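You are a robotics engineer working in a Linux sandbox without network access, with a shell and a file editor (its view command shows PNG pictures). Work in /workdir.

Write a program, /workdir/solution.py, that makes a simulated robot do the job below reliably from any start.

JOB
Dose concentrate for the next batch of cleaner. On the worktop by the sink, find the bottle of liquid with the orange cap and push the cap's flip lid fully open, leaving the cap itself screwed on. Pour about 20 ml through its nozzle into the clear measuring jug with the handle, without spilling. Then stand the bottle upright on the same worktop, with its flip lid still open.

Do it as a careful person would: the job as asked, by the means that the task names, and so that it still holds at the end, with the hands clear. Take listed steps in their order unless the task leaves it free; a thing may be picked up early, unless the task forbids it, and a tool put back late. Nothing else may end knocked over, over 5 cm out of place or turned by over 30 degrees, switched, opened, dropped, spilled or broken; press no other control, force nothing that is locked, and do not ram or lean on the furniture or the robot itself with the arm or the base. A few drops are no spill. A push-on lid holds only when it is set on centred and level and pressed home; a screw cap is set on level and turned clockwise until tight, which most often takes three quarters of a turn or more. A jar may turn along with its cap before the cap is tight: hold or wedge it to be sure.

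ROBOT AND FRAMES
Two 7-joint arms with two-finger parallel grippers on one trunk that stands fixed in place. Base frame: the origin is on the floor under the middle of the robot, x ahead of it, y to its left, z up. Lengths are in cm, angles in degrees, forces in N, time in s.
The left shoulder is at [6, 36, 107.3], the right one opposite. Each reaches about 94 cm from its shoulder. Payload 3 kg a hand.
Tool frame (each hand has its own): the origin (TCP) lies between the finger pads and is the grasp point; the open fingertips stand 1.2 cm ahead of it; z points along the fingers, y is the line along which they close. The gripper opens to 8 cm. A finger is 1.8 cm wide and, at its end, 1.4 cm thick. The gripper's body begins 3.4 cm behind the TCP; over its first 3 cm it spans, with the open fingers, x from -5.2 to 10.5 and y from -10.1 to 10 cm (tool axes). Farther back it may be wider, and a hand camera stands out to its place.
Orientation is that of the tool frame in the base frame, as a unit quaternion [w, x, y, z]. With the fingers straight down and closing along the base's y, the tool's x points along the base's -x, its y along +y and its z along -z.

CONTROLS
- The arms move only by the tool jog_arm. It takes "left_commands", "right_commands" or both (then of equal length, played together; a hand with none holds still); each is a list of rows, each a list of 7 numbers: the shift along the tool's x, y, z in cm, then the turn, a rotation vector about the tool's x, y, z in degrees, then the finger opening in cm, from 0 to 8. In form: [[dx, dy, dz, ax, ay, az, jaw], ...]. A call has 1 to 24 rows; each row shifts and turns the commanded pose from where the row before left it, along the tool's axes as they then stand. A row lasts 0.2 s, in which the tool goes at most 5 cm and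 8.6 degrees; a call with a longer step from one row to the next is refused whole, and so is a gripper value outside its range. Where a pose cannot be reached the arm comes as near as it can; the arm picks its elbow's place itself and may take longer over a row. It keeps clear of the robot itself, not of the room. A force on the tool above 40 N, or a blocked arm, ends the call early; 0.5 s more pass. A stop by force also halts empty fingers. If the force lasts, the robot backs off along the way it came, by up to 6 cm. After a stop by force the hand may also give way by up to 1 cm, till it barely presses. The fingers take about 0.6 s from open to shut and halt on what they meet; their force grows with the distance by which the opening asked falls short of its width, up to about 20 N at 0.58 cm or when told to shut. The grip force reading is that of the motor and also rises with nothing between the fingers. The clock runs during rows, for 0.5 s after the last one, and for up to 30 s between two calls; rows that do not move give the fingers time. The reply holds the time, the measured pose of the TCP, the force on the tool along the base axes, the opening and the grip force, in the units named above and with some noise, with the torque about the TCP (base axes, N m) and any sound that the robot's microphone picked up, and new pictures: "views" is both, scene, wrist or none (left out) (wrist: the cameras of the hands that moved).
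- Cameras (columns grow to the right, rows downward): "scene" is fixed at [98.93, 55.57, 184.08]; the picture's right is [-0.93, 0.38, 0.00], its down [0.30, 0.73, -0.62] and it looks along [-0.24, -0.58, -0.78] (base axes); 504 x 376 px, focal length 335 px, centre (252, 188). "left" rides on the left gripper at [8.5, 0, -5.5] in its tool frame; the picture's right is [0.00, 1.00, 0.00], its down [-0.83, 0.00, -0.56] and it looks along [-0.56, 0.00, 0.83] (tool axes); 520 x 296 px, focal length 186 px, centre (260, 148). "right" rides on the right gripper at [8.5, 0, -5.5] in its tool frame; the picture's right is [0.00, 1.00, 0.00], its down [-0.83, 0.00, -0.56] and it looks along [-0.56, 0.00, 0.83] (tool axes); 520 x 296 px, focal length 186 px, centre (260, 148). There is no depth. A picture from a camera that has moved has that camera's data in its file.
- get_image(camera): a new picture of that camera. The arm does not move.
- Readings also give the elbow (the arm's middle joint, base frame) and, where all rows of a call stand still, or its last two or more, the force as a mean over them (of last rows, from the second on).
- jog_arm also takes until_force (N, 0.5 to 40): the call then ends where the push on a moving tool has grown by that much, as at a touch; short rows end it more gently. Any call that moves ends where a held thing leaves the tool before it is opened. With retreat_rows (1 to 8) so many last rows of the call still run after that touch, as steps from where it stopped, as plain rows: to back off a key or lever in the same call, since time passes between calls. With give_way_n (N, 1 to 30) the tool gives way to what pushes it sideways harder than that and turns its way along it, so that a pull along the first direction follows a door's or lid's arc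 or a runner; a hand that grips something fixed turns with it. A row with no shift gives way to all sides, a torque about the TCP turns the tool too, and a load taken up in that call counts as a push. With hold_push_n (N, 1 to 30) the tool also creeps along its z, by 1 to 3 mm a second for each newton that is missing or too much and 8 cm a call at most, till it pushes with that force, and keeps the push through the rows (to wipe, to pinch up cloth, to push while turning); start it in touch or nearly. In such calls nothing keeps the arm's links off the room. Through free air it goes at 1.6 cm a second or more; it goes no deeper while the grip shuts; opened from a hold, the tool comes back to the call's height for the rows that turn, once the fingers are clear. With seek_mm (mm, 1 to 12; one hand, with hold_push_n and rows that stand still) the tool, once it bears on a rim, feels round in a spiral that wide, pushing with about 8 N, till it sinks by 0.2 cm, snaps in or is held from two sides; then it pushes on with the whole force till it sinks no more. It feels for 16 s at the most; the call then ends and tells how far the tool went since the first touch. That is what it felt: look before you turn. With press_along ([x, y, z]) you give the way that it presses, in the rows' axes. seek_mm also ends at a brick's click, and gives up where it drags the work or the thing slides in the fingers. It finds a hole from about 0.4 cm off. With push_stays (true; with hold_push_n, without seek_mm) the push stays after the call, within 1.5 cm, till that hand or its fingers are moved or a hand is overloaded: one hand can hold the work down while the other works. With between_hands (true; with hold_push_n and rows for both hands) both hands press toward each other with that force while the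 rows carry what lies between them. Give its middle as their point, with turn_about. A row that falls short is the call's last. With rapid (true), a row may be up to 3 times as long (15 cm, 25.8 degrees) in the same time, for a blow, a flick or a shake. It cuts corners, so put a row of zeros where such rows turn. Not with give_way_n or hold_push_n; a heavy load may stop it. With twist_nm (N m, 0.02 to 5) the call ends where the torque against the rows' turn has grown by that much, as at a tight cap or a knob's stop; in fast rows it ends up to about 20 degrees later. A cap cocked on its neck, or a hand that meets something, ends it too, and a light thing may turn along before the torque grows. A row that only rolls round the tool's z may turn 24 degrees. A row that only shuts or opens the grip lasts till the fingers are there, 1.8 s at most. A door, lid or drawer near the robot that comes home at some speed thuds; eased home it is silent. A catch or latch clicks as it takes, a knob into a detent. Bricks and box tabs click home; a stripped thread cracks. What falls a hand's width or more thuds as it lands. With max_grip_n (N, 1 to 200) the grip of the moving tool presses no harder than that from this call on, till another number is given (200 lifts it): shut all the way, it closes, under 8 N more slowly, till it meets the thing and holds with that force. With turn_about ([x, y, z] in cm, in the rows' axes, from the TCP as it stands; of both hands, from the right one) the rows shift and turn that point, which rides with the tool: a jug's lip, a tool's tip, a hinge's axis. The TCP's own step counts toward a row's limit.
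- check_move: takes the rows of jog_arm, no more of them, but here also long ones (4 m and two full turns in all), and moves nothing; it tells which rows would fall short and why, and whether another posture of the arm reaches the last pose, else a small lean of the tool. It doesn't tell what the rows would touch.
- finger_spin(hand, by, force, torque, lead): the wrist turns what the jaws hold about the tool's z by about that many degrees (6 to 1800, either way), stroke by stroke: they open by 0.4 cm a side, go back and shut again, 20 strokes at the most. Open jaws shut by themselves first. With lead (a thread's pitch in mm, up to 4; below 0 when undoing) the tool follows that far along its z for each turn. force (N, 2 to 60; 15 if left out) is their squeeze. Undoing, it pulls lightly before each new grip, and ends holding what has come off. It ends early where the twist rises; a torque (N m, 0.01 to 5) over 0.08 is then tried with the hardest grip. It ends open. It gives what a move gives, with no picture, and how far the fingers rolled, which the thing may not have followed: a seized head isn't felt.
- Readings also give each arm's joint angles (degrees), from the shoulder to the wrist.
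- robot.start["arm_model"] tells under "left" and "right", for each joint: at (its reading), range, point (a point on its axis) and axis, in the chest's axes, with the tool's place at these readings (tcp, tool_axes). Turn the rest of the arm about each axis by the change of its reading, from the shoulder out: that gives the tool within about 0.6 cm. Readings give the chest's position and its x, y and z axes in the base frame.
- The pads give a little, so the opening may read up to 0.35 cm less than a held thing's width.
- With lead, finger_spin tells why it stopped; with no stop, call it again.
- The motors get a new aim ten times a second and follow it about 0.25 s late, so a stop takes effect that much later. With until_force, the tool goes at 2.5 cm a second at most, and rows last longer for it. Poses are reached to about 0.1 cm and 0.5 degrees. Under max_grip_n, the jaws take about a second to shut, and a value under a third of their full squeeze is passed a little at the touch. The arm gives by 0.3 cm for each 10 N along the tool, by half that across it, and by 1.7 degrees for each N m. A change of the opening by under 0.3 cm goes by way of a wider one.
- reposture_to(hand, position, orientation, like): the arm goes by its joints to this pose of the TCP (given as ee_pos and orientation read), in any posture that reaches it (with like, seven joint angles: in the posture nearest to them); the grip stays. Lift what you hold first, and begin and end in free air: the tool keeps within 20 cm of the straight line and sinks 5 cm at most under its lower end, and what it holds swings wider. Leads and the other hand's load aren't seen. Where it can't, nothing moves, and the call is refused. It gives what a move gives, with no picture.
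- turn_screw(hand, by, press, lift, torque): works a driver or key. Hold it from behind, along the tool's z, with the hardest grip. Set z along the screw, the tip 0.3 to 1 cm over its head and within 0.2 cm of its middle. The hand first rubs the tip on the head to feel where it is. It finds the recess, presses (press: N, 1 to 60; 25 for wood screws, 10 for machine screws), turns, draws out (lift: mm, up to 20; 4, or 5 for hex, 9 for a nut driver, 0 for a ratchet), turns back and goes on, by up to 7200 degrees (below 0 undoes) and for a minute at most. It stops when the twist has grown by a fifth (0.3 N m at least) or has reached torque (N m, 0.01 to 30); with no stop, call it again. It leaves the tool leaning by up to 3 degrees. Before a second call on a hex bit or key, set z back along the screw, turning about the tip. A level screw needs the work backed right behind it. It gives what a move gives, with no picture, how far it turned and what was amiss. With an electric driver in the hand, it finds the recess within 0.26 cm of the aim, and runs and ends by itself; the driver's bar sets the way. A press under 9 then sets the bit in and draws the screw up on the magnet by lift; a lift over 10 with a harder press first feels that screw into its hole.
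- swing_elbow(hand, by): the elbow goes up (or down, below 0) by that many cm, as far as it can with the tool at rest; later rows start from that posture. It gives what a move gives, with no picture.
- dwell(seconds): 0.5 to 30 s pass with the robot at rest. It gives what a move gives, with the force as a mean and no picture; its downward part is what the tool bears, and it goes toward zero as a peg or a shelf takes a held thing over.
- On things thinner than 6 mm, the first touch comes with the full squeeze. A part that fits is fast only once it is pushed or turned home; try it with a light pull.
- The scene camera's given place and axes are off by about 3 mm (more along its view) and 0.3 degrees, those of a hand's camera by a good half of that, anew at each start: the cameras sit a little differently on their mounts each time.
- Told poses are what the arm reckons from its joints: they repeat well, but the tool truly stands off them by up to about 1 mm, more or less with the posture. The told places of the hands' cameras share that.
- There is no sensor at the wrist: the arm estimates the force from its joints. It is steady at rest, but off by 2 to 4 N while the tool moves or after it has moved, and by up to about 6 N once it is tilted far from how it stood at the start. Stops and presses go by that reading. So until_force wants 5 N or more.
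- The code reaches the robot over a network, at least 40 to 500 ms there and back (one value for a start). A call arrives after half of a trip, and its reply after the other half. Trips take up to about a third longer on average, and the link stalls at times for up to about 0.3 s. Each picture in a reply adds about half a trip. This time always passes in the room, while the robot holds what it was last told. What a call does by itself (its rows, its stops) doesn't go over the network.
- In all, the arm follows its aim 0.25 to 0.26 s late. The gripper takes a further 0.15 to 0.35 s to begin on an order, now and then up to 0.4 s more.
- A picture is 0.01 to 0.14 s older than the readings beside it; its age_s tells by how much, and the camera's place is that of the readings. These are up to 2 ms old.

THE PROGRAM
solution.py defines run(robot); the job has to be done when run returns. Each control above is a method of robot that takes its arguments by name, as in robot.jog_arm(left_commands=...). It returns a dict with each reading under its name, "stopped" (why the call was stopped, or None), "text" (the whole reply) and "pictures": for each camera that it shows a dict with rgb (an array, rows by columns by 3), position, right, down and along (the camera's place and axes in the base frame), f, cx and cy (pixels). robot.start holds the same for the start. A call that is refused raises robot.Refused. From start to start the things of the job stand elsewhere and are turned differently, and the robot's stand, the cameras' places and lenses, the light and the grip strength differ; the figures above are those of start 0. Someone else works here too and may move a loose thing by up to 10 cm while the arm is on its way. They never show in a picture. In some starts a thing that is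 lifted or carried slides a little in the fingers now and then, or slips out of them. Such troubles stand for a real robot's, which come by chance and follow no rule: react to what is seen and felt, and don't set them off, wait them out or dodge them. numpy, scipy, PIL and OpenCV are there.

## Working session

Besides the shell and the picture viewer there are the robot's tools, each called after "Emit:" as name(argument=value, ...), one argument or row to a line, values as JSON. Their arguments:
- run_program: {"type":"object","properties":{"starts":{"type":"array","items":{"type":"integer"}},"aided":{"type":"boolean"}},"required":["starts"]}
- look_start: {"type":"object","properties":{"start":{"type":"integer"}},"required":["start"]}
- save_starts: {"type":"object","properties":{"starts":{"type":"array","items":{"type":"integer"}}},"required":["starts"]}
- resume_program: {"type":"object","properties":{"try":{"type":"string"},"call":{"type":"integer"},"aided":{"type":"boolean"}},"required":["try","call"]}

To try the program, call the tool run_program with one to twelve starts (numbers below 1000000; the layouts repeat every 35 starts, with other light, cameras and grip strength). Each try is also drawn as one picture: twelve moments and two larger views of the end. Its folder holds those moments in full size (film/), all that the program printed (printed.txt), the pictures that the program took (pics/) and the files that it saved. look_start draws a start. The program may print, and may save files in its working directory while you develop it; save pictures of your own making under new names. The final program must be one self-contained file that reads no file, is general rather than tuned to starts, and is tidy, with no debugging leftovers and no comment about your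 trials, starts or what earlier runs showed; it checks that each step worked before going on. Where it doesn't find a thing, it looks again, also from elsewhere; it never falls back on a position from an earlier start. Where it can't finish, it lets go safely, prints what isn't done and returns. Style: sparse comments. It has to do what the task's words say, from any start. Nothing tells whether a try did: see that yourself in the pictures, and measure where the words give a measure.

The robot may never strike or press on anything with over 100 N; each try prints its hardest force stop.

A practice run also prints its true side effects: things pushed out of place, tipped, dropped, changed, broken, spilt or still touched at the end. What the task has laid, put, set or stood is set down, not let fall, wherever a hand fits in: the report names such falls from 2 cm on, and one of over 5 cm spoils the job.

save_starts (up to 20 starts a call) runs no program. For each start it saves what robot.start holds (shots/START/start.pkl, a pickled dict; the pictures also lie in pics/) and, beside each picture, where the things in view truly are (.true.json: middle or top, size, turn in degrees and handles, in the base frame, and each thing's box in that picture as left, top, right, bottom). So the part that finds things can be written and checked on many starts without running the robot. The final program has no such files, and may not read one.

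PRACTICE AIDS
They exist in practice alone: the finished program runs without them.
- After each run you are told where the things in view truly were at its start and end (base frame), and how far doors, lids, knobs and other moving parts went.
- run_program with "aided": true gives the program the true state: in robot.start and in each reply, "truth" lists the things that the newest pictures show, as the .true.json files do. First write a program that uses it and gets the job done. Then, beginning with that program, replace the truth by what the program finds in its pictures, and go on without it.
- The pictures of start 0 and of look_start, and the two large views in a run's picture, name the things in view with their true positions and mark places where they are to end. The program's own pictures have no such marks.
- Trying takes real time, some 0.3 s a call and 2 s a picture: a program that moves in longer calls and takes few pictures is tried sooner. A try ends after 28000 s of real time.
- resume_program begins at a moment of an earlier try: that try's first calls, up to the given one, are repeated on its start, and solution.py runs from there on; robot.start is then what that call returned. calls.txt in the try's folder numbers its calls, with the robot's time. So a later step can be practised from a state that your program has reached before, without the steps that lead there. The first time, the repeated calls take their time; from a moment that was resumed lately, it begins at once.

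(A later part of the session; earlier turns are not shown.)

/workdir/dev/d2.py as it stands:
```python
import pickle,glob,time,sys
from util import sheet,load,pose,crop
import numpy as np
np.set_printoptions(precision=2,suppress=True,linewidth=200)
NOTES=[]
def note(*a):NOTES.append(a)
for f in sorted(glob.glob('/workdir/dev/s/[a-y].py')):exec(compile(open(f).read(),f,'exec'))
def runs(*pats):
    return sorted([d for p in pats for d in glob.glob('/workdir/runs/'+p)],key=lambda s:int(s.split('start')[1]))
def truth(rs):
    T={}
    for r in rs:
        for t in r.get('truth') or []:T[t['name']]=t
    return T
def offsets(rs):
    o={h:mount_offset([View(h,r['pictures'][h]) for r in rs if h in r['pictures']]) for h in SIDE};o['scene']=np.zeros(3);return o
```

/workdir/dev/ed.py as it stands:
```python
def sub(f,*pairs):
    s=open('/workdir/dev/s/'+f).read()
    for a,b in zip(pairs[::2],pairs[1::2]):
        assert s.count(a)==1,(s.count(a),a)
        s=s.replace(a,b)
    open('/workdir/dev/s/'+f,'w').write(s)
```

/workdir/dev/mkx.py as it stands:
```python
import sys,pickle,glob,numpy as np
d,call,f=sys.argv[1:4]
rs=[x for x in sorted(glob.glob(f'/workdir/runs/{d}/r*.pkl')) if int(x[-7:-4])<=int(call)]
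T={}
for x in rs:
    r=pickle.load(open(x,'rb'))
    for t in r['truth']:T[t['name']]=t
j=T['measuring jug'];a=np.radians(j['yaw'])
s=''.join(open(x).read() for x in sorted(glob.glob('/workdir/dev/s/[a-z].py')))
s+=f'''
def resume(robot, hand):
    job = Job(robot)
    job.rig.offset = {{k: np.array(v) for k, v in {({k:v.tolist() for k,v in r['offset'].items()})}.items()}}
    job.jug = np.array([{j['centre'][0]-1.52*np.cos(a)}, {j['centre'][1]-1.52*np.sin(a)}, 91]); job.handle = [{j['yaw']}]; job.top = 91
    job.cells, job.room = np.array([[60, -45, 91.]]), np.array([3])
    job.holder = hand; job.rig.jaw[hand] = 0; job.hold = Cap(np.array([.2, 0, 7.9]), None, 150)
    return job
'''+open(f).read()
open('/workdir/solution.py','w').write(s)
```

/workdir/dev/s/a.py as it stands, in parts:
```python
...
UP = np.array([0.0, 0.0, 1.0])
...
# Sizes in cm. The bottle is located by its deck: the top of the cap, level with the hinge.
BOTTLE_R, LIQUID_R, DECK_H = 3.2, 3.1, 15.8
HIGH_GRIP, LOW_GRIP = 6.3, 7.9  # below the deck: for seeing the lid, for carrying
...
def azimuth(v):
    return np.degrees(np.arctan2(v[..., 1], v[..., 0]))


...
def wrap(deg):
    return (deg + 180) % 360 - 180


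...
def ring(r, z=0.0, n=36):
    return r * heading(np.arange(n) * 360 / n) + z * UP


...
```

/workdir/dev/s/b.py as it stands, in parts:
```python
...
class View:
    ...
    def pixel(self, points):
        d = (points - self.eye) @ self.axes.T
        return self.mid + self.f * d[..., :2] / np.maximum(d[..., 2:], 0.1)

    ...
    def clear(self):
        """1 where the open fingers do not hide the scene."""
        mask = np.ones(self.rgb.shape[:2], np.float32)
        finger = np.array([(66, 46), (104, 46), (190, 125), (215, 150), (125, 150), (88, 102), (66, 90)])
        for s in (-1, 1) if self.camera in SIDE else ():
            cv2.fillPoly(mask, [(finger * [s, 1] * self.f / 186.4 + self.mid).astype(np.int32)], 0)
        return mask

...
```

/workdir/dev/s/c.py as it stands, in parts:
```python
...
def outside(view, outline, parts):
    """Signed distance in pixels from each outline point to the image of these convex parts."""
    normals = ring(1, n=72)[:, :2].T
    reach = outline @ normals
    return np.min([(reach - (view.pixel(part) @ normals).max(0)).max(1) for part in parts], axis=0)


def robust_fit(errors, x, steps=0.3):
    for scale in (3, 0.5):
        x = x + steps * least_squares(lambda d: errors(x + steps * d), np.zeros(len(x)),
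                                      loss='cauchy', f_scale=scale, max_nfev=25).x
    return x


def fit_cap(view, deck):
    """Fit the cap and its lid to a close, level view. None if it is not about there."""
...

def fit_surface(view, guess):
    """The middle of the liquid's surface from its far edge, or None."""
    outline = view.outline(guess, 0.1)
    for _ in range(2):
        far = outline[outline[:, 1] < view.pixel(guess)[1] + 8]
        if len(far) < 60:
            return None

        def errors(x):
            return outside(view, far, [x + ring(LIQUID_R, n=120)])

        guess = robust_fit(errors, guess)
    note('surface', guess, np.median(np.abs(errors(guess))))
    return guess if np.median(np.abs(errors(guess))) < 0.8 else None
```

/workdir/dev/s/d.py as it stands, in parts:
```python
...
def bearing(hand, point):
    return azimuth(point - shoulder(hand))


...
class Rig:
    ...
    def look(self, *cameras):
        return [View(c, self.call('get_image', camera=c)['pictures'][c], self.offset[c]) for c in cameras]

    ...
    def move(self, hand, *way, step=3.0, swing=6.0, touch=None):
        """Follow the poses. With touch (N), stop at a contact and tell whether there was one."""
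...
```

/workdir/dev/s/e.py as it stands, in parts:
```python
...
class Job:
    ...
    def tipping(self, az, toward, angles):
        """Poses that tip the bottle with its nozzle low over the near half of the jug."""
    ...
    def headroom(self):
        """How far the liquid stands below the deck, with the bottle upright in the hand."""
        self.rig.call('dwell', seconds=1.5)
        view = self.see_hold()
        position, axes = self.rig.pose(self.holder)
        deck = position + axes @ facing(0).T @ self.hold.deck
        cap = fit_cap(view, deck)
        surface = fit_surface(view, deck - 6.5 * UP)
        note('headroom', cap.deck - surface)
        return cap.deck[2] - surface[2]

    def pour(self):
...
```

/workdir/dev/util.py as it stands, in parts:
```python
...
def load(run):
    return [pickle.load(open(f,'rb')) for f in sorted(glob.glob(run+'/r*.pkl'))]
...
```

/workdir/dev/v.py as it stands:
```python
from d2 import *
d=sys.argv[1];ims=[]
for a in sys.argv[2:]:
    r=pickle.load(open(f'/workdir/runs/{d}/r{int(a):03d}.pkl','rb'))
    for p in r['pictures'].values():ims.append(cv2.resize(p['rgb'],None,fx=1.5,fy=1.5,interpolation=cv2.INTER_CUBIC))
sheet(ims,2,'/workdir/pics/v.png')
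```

Emit:
resume_program(
  try="013_start9",
  call=126,
  aided=true,
)

```text
start 9: the program ran to its end; ended at 462 s after 41 calls; force stops 0; side effects: concentrate bottle is still touched; picture: runs/014_start9/film.png
truly, at the start (base frame, cm): flip lid of the concentrate bottle middle [83.3, -11.9, 107.3], turned to -0.0 degrees (shut 0.0, open 150.0); concentrate bottle middle [83.3, -11.9, 98.8], turned -78.0 degrees; measuring jug middle [88.4, 18.3, 98.2], turned -180.0 degrees; right sink unit worktop top [90.8, -9.2, 91.0], turned -90.0 degrees
truly, at the end (base frame, cm): flip lid of the concentrate bottle middle [91.5, 23.6, 126.6], turned to 150.0 degrees (shut 0.0, open 150.0); concentrate bottle middle [90.5, 21.2, 118.3], turned -20.0 degrees; measuring jug middle [88.4, 18.3, 98.2], turned -180.0 degrees; right sink unit worktop top [90.8, -9.2, 91.0], turned -90.0 degrees; orange cap middle [90.6, 21.1, 125.8], turned -20.0 degrees; tap spout middle [107.0, 53.0, 118.2], turned to 0.0 degrees (shut 0.0, open 60.0); batch pad middle [77.0, -26.0, 91.4], turned -90.0 degrees; stirring paddle middle [99.2, -12.0, 100.1], turned 0.0 degrees; steel pot middle [99.2, -10.0, 96.5], turned 0.0 degrees; flip lid of the empty stock bottle middle [115.2, -8.0, 107.3], turned to -0.0 degrees (shut 0.0, open 150.0); white cap middle [115.2, -8.0, 106.3], turned -70.0 degrees; empty stock bottle middle [115.2, -8.0, 98.8], turned -70.0 degrees
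truly, parts that move: flip lid of the concentrate bottle turns from 0 (shut) to 150 (open) degrees: -0 at the start, -0 to 150 on the way, 150 at the end; flip lid of the empty stock bottle turns from 0 (shut) to 150 (open) degrees: -0 at the start, -0 to -0 on the way, -0 at the end; top right sink unit drawer slides from 0 (shut) to 475 (open) mm: 0 at the start, 0 to 0 on the way, 0 at the end; second right sink unit drawer slides from 0 (shut) to 475 (open) mm: 0 at the start, 0 to 0 on the way, 0 at the end; tap spout turns from 0 (shut) to 60 (open) degrees: 0 at the start, 0 to 0 on the way, 0 at the end; tap lever turns from 0 (shut) to 40 (open) degrees: 0 at the start, 0 to 0 on the way, 0 at the end
start 1.04 [ 0.26 -0.01  7.91]
90 s 2.05 [ 0.27 -0.01  7.91]
   8 6.36 10.4 387.4
   200 6.32 41.5 389.7
   8 6.36 10.3 392.5
   200 6.32 41.2 394.9
   8 6.36 10.6 397.3
   200 6.32 41.1 399.7
3 squeezes 41.44 [ 0.27 -0.01  7.91]
5 tips 36.12 [ 0.28 -0.01  7.9 ]
```

```bash
cd /workdir/dev; grep -E "^(surface|headroom)" ../runs/014_start9/log.txt; ls ../runs/014_start9/*.pkl | xargs -n1 basename | tr '\n' ' '; python v.py 014_start9 $(ls ../runs/014_start9/*.pkl | xargs -n1 basename | cut -c2-4 | tail -4)
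```

```text
surface [ 90.44  21.2  119.21] 0.1
headroom [ 0.02 -0.05  6.97]
surface [ 90.5   21.22 119.17] 0.11
headroom [ 0.01 -0.04  7.01]
surface [ 90.81  20.78 117.89] 0.4
headroom [-0.3   0.26  8.31]
surface [ 90.58  20.99 118.05] 0.17
headroom [-0.1   0.05  8.14]
r004.pkl r013.pkl r018.pkl r026.pkl r040.pkl r041.pkl 
```

View /workdir/pics/v.png

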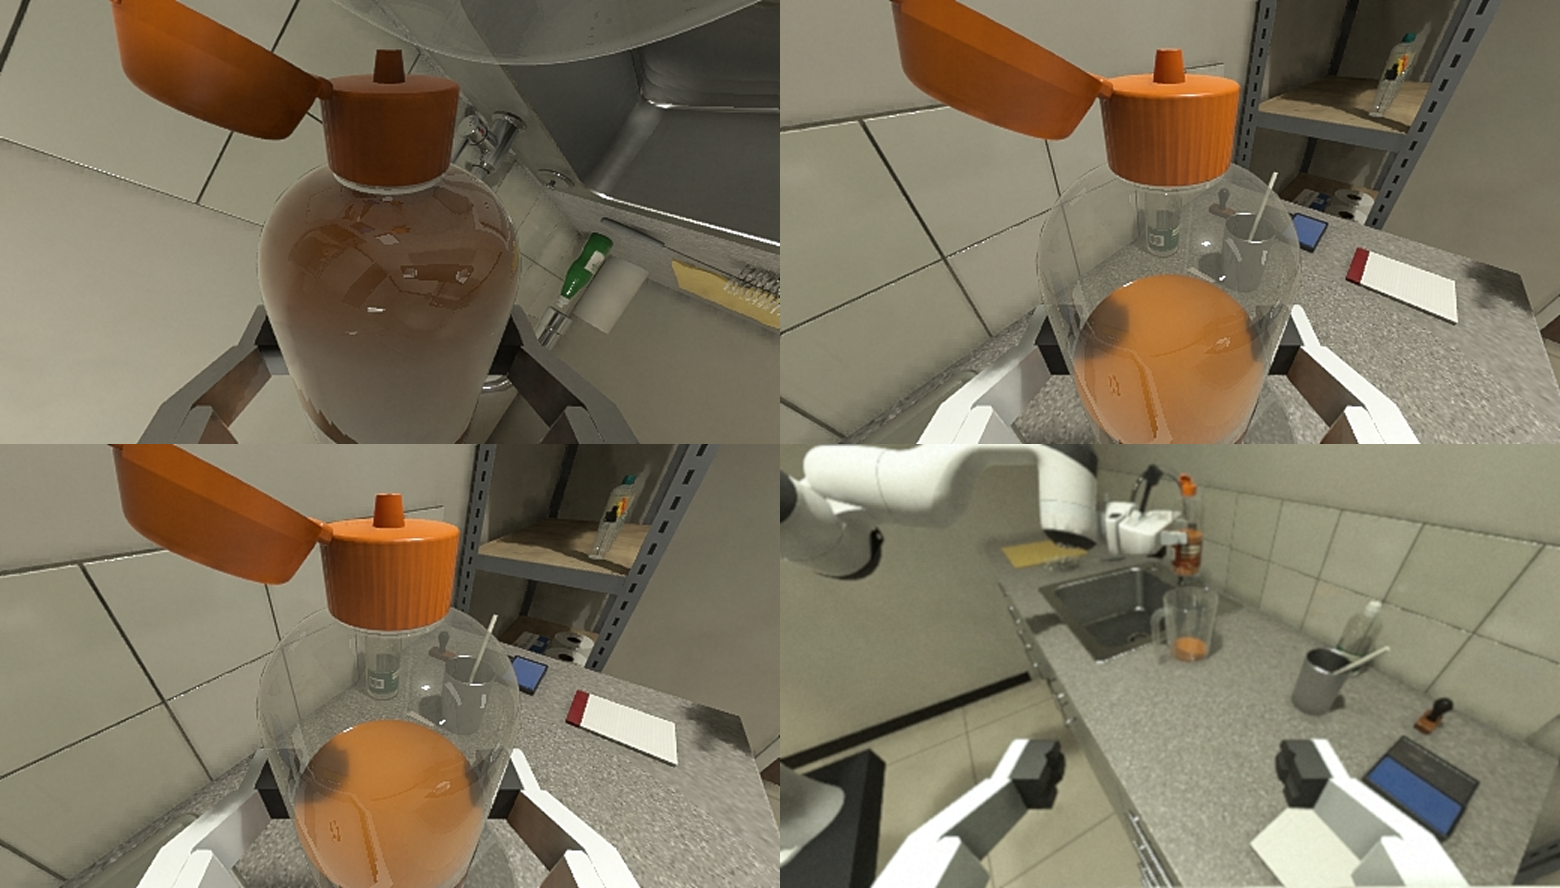

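```bash
cd /workdir/dev; python - <<'E'
from ed import sub
s=open('s/c.py').read()
s=s[:s.index('def fit_surface')]+'''def fit_level(view, deck):
    """How far below the deck the liquid stands in the upright bottle, from its far edge; or None."""
    outline = view.outline(deck - 7.5 * UP, 0.1)
    u, v = view.pixel(deck - 7.5 * UP)
    far = outline[(outline[:, 1] < v) & (np.abs(outline[:, 0] - u) < 0.2 * view.f)]
    if len(far) < 40:
        return None

    def errors(x):
        return outside(view, far, [deck + ring(LIQUID_R, -x[0], 120)])

    level = robust_fit(errors, min(np.arange(4, 11, 0.1)[:, None], key=lambda x: np.median(np.abs(errors(x)))))
    note('level', level, np.median(np.abs(errors(level))))
    return level[0] if np.median(np.abs(errors(level))) < 0.8 else None


'''
open('s/c.py','w').write(s)
sub('a.py','3.2, 3.1, 15.8','3.2, 3.13, 15.8')
sub('e.py','''        surface = fit_surface(view, deck - 6.5 * UP)
        note('headroom', cap.deck - surface)
        return cap.deck[2] - surface[2]
''','''        return fit_level(view, cap.deck)
''')
E
cat > t11.py <<'E'
from d2 import *
for d in sys.argv[1:]:
  T={}
  for f in sorted(glob.glob(f'../runs/{d}/r*.pkl')):
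    r=pickle.load(open(f,'rb'));T.update(truth([r]))
    for c,p in r['pictures'].items():
        if 'orange cap' not in T:continue
        v=View(c,p,r['offset'][c]);t=T['orange cap'];deck=np.array(t['centre'])+.5*UP
        if np.linalg.norm(v.eye-deck)>16 or t['tilt']>2:continue
        NOTES.clear();t0=time.time();cap=fit_cap(v,deck+[.2,-.2,.1]);t0=time.time()-t0
        x=NOTES[0][1]
        if cap:fit_level(v,cap.deck)
        print(f[-7:-4],'w',r[c+'_width'],x[:3]-deck,'rel',round(wrap(t['yaw']-90-azimuth(deck-v.eye))),'tab err',round(wrap(x[3]-t['yaw']+90)),'lid',round(x[4]),np.array(NOTES[0][2:]),NOTES[1][1:] if len(NOTES)>1 else None,round(t0,1))
E
python t11.py 013_start9 013_start5 | sed 's/np.float64//; s/array//'; python v.py 013_start5 58 51
cat > x2.py <<'E'
def run(robot):
    hand = 'left'
    job = resume(robot, hand); rig = job.rig
    b = bearing(hand, job.jug)
    way = job.tipping(b - 40, b - 90, np.arange(0, 141, 5))
    def measure(name):
        rig.move(hand, *way[-2::-1])
        print(name, round((job.headroom() - 6.94) * np.pi * LIQUID_R ** 2, 2), job.hold.deck)
    def squeeze(n, k=8):
        r = rig.call('jog_arm', left_commands=[[0] * 7] * k, max_grip_n=n)
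        print('  ', n, r['left_width'], r['left_grip_force'], r['time_s'], end=';')
    measure('start')
    for n in (10, 12, 15, 18, 25):
        rig.move(hand, *way[1:])
        squeeze(n); squeeze(200)
        measure(n)
    rig.move(hand, *way[1:])
    squeeze(12, 24); squeeze(200, 1); rig.look(hand, hand); squeeze(200, 24)
    measure('12 slow')
E
python mkx.py 013_start9 126 x2.py
```

```text
024 w 8.0 [-0.    0.05 -0.1 ] rel 134 tab err -2 lid 0 [2.48 0.13] (([7.08]), (0.1698129896579914)) 0.3
026 w 8.0 [-0.02 -0.05 -0.08] rel 135 tab err 2 lid 0 [7.43 0.15] (([7.04]), (0.11621986000244533)) 0.2
028 w 8.0 [-0.01 -0.01 -0.08] rel 135 tab err -10 lid 0 [20.6   0.19] (([7.01]), (0.1603940951577698)) 0.2
031 w 6.16 [ 0.04  0.02 -0.07] rel 135 tab err -10 lid 0 [18.48  0.17] (([7.02]), (0.136591021286792)) 0.2
034 w 6.16 [-0.02 -0.04 -0.12] rel 135 tab err -19 lid 0 [10.31  0.18] (([6.99]), (0.09050149245726402)) 0.3
038 w 8.0 [-0.01 -0.08 -0.08] rel 149 tab err 1 lid 0 [17.79  0.2 ] (([7.]), (0.08869471053208144)) 0.2
043 w 8.0 [ 0.04 -0.06 -0.04] rel 110 tab err 0 lid 0 [47.01  0.1 ] (([7.03]), (0.2203794314846732)) 0.3
047 w 6.22 [-0.03 -0.05 -0.08] rel 110 tab err 0 lid 0 [46.04  0.13] (([7.02]), (0.18823910890841944)) 0.2
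050 w 8.0 [ 0.02  0.02 -0.08] rel 91 tab err -1 lid 0 [55.84  0.12] (([7.01]), (0.11036553175663144)) 0.2
054 w 6.32 [-0.05 -0.03 -0.08] rel 91 tab err -1 lid 0 [48.58  0.14] (([7.01]), (0.1237628900384653)) 0.3
057 w 8.0 [-0.04 -0.04 -0.04] rel 54 tab err -1 lid 0 [17.08  0.12] (([7.02]), (0.12766773360363004)) 0.2
062 w 6.28 [-0.04 -0.03 -0.03] rel 53 tab err -1 lid 0 [20.79  0.12] (([7.03]), (0.15800069282756102)) 0.3
070 w 6.28 [-0.01 -0.04 -0.01] rel 53 tab err 0 lid 150 [1296.17    0.35] (([7.02]), (0.18595670305768408)) 0.4
075 w 7.98 [-0.01 -0.01 -0.04] rel 90 tab err 1 lid 151 [1107.24    0.29] (([7.01]), (0.12226509218962889)) 0.3
079 w 6.34 [ 0.01 -0.02 -0.02] rel 90 tab err 0 lid 150 [1071.65    0.3 ] (([7.02]), (0.192504238535264)) 0.3
082 w 8.0 [-0.1  -0.03 -0.02] rel 132 tab err 1 lid 151 [745.39   0.32] (([7.02]), (0.11355245078041065)) 0.2
086 w 6.22 [-0.03 -0.02 -0.01] rel 131 tab err 1 lid 150 [730.14   0.3 ] (([7.05]), (0.2179536699646718)) 0.2
089 w 8.0 [ 0.04 -0.12 -0.01] rel 131 tab err 1 lid 150 [379.27   0.22] (([7.04]), (0.0916670667690056)) 0.2
096 w 7.98 [-0.11  0.02 -0.1 ] rel -59 tab err 0 lid 150 [152.61   0.18] (([7.01]), (0.1418872728587388)) 0.3
098 w 7.98 [-0.09  0.   -0.08] rel -59 tab err 0 lid 150 [309.03   0.19] (([7.]), (0.16315112137475296)) 0.2
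100 w 7.98 [-0.04 -0.08 -0.13] rel -60 tab err 0 lid 150 [1123.06    0.25] (([6.99]), (0.1798300773141026)) 0.3
103 w 6.32 [-0.08 -0.05 -0.06] rel -59 tab err 0 lid 150 [1015.84    0.24] (([7.01]), (0.2137585473352317)) 0.3
105 w 6.32 [-0.08 -0.1  -0.08] rel -59 tab err 0 lid 150 [1034.57    0.28] (([6.97]), (0.16004325388905727)) 0.3
112 w 6.32 [-0.08 -0.07 -0.11] rel -59 tab err 0 lid 149 [1038.33    0.26] (([7.01]), (0.2628820117503494)) 0.3
122 w 6.32 [-0.12 -0.04 -0.09] rel -60 tab err 0 lid 149 [1033.32    0.24] (([7.02]), (0.2678098775708406)) 0.3
132 w 6.32 [-0.05 -0.03 -0.14] rel -58 tab err 0 lid 150 [1053.24    0.24] (([7.04]), (0.10825214035190811)) 0.3
141 w 6.32 [-0.05 -0.02 -0.15] rel -59 tab err 0 lid 149 [1037.05    0.26] (([7.06]), (0.2253867902790887)) 0.3
144 w 6.32 [-0.14 -0.08 -0.08] rel -60 tab err 0 lid 150 [1028.61    0.25] (([7.03]), (0.16585743024671729)) 0.3
148 w 8.0 [-0.14  0.02 -0.11] rel -59 tab err 1 lid 150 [311.7    0.17] (([7.03]), (0.11422996729081092)) 0.2
024 w 7.99 [ 0.06  0.08 -0.06] rel 17 tab err 135 lid 0 [0.91 0.13] (([7.05]), (0.14746750471685033)) 0.3
026 w 7.99 [ 0.01  0.04 -0.06] rel 18 tab err 135 lid 1 [3.22 0.15] (([7.04]), (0.21268467168184202)) 0.2
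028 w 7.99 [-0.01  0.04 -0.06] rel 19 tab err 19 lid 0 [10.91  0.22] (([7.01]), (0.309135285239293)) 0.3
031 w 6.21 [-0.    0.03 -0.07] rel 18 tab err -53 lid 0 [4.73 0.22] (([7.]), (0.3976330308685192)) 0.2
034 w 6.16 [-0.07 -0.03 -0.06] rel 17 tab err 143 lid 0 [2.64 0.23] (([6.99]), (0.2628359748520297)) 0.3
038 w 7.94 [-0.02 -0.02 -0.05] rel 32 tab err -68 lid 0 [2.24 0.17] (([7.]), (0.3840065518851361)) 0.3
042 w 6.35 [-0.05 -0.04 -0.01] rel 32 tab err -11 lid 0 [0.17 0.15] (([7.02]), (0.20651930891684245)) 0.3
045 w 7.94 [-0.05 -0.01 -0.04] rel 33 tab err 175 lid 1 [3.47 0.11] (([7.01]), (0.1738001881154787)) 0.2
050 w 6.35 [ 0.03 -0.   -0.03] rel 32 tab err 175 lid 1 [4.16 0.12] (([7.01]), (0.19833221093794862)) 0.3
058 w 6.35 [ 0.78 -2.66  2.3 ] rel 33 tab err -44 lid 122 [50.85  4.92] None 0.4Traceback (most recent call last):
  File "/workdir/dev/v.py", line 4, in <module>
    r=pickle.load(open(f'/workdir/runs/{d}/r{int(a):03d}.pkl','rb'))
                  ~~~~^^^^^^^^^^^^^^^^^^^^^^^^^^^^^^^^^^^^^^^^^^^^^
FileNotFoundError: [Errno 2] No such file or directory: '/workdir/runs/013_start5/r051.pkl'
```

Emit:
resume_program(
  try="013_start9",
  call=126,
  aided=true,
)

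```text
start 9: the program crashed; ended at 411 s after 55 calls; force stops 0; side effects: concentrate bottle is still touched; picture: runs/015_start9/film.png
truly, at the start (base frame, cm): flip lid of the concentrate bottle middle [83.3, -11.9, 107.3], turned to -0.0 degrees (shut 0.0, open 150.0); concentrate bottle middle [83.3, -11.9, 98.8], turned -78.0 degrees; measuring jug middle [88.4, 18.3, 98.2], turned -180.0 degrees; right sink unit worktop top [90.8, -9.2, 91.0], turned -90.0 degrees
truly, at the end (base frame, cm): flip lid of the concentrate bottle middle [91.5, 23.6, 126.6], turned to 150.0 degrees (shut 0.0, open 150.0); concentrate bottle middle [90.6, 21.2, 118.3], turned -20.0 degrees; measuring jug middle [88.4, 18.3, 98.2], turned -180.0 degrees; right sink unit worktop top [90.8, -9.2, 91.0], turned -90.0 degrees; orange cap middle [90.6, 21.1, 125.8], turned -20.0 degrees; tap spout middle [107.0, 53.0, 118.2], turned to 0.0 degrees (shut 0.0, open 60.0); batch pad middle [77.0, -26.0, 91.4], turned -90.0 degrees; stirring paddle middle [99.2, -12.0, 100.1], turned 0.0 degrees; steel pot middle [99.2, -10.0, 96.5], turned 0.0 degrees; flip lid of the empty stock bottle middle [115.2, -8.0, 107.3], turned to -0.0 degrees (shut 0.0, open 150.0); white cap middle [115.2, -8.0, 106.3], turned -70.0 degrees; empty stock bottle middle [115.2, -8.0, 98.8], turned -70.0 degrees
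truly, parts that move: flip lid of the concentrate bottle turns from 0 (shut) to 150 (open) degrees: -0 at the start, -0 to 150 on the way, 150 at the end; tap spout turns from 0 (shut) to 60 (open) degrees: 0 at the start, 0 to 0 on the way, 0 at the end; tap lever turns from 0 (shut) to 40 (open) degrees: 0 at the start, 0 to 0 on the way, 0 at the end; flip lid of the empty stock bottle turns from 0 (shut) to 150 (open) degrees: -0 at the start, -0 to -0 on the way, -0 at the end
start 3.31 [ 0.26 -0.01  7.91]
   10 6.36 10.5 277.2;   200 6.32 41.5 279.5;10 15.69 [ 0.26 -0.01  7.91]
   12 6.36 14.3 300.1;   200 6.32 41.4 302.5;12 27.77 [ 0.26 -0.01  7.9 ]
   15 6.34 14.3 322.4;   200 6.32 40.8 324.8;15 38.8 [ 0.27 -0.01  7.9 ]
   18 6.34 18.1 345.1;   200 6.32 42.4 347.4;18 49.15 [ 0.27 -0.01  7.9 ]
   25 6.32 26.3 367.4;   200 6.32 41.9 369.8;25 56.69 [ 0.27 -0.01  7.9 ]
   12 6.34 14.1 393.2;   200 6.32 41.2 394.7;   200 6.3 41.7 401.1;Traceback (most recent call last):
  File "<frozen runpy>", line 203, in _run_module_as_main
  File "<frozen runpy>", line 88, in _run_code
  File "solution.py", line 849, in run
    measure('12 slow')
    ~~~~~~~^^^^^^^^^^^
  File "solution.py", line 838, in measure
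    print(name, round((job.headroom() - 6.94) * np.pi * LIQUID_R ** 2, 2), job.hold.deck)
                       ~~~~~~~~~~~~~~~^~~~~~
TypeError: unsupported operand type(s) for -: 'NoneType' and 'float'
```

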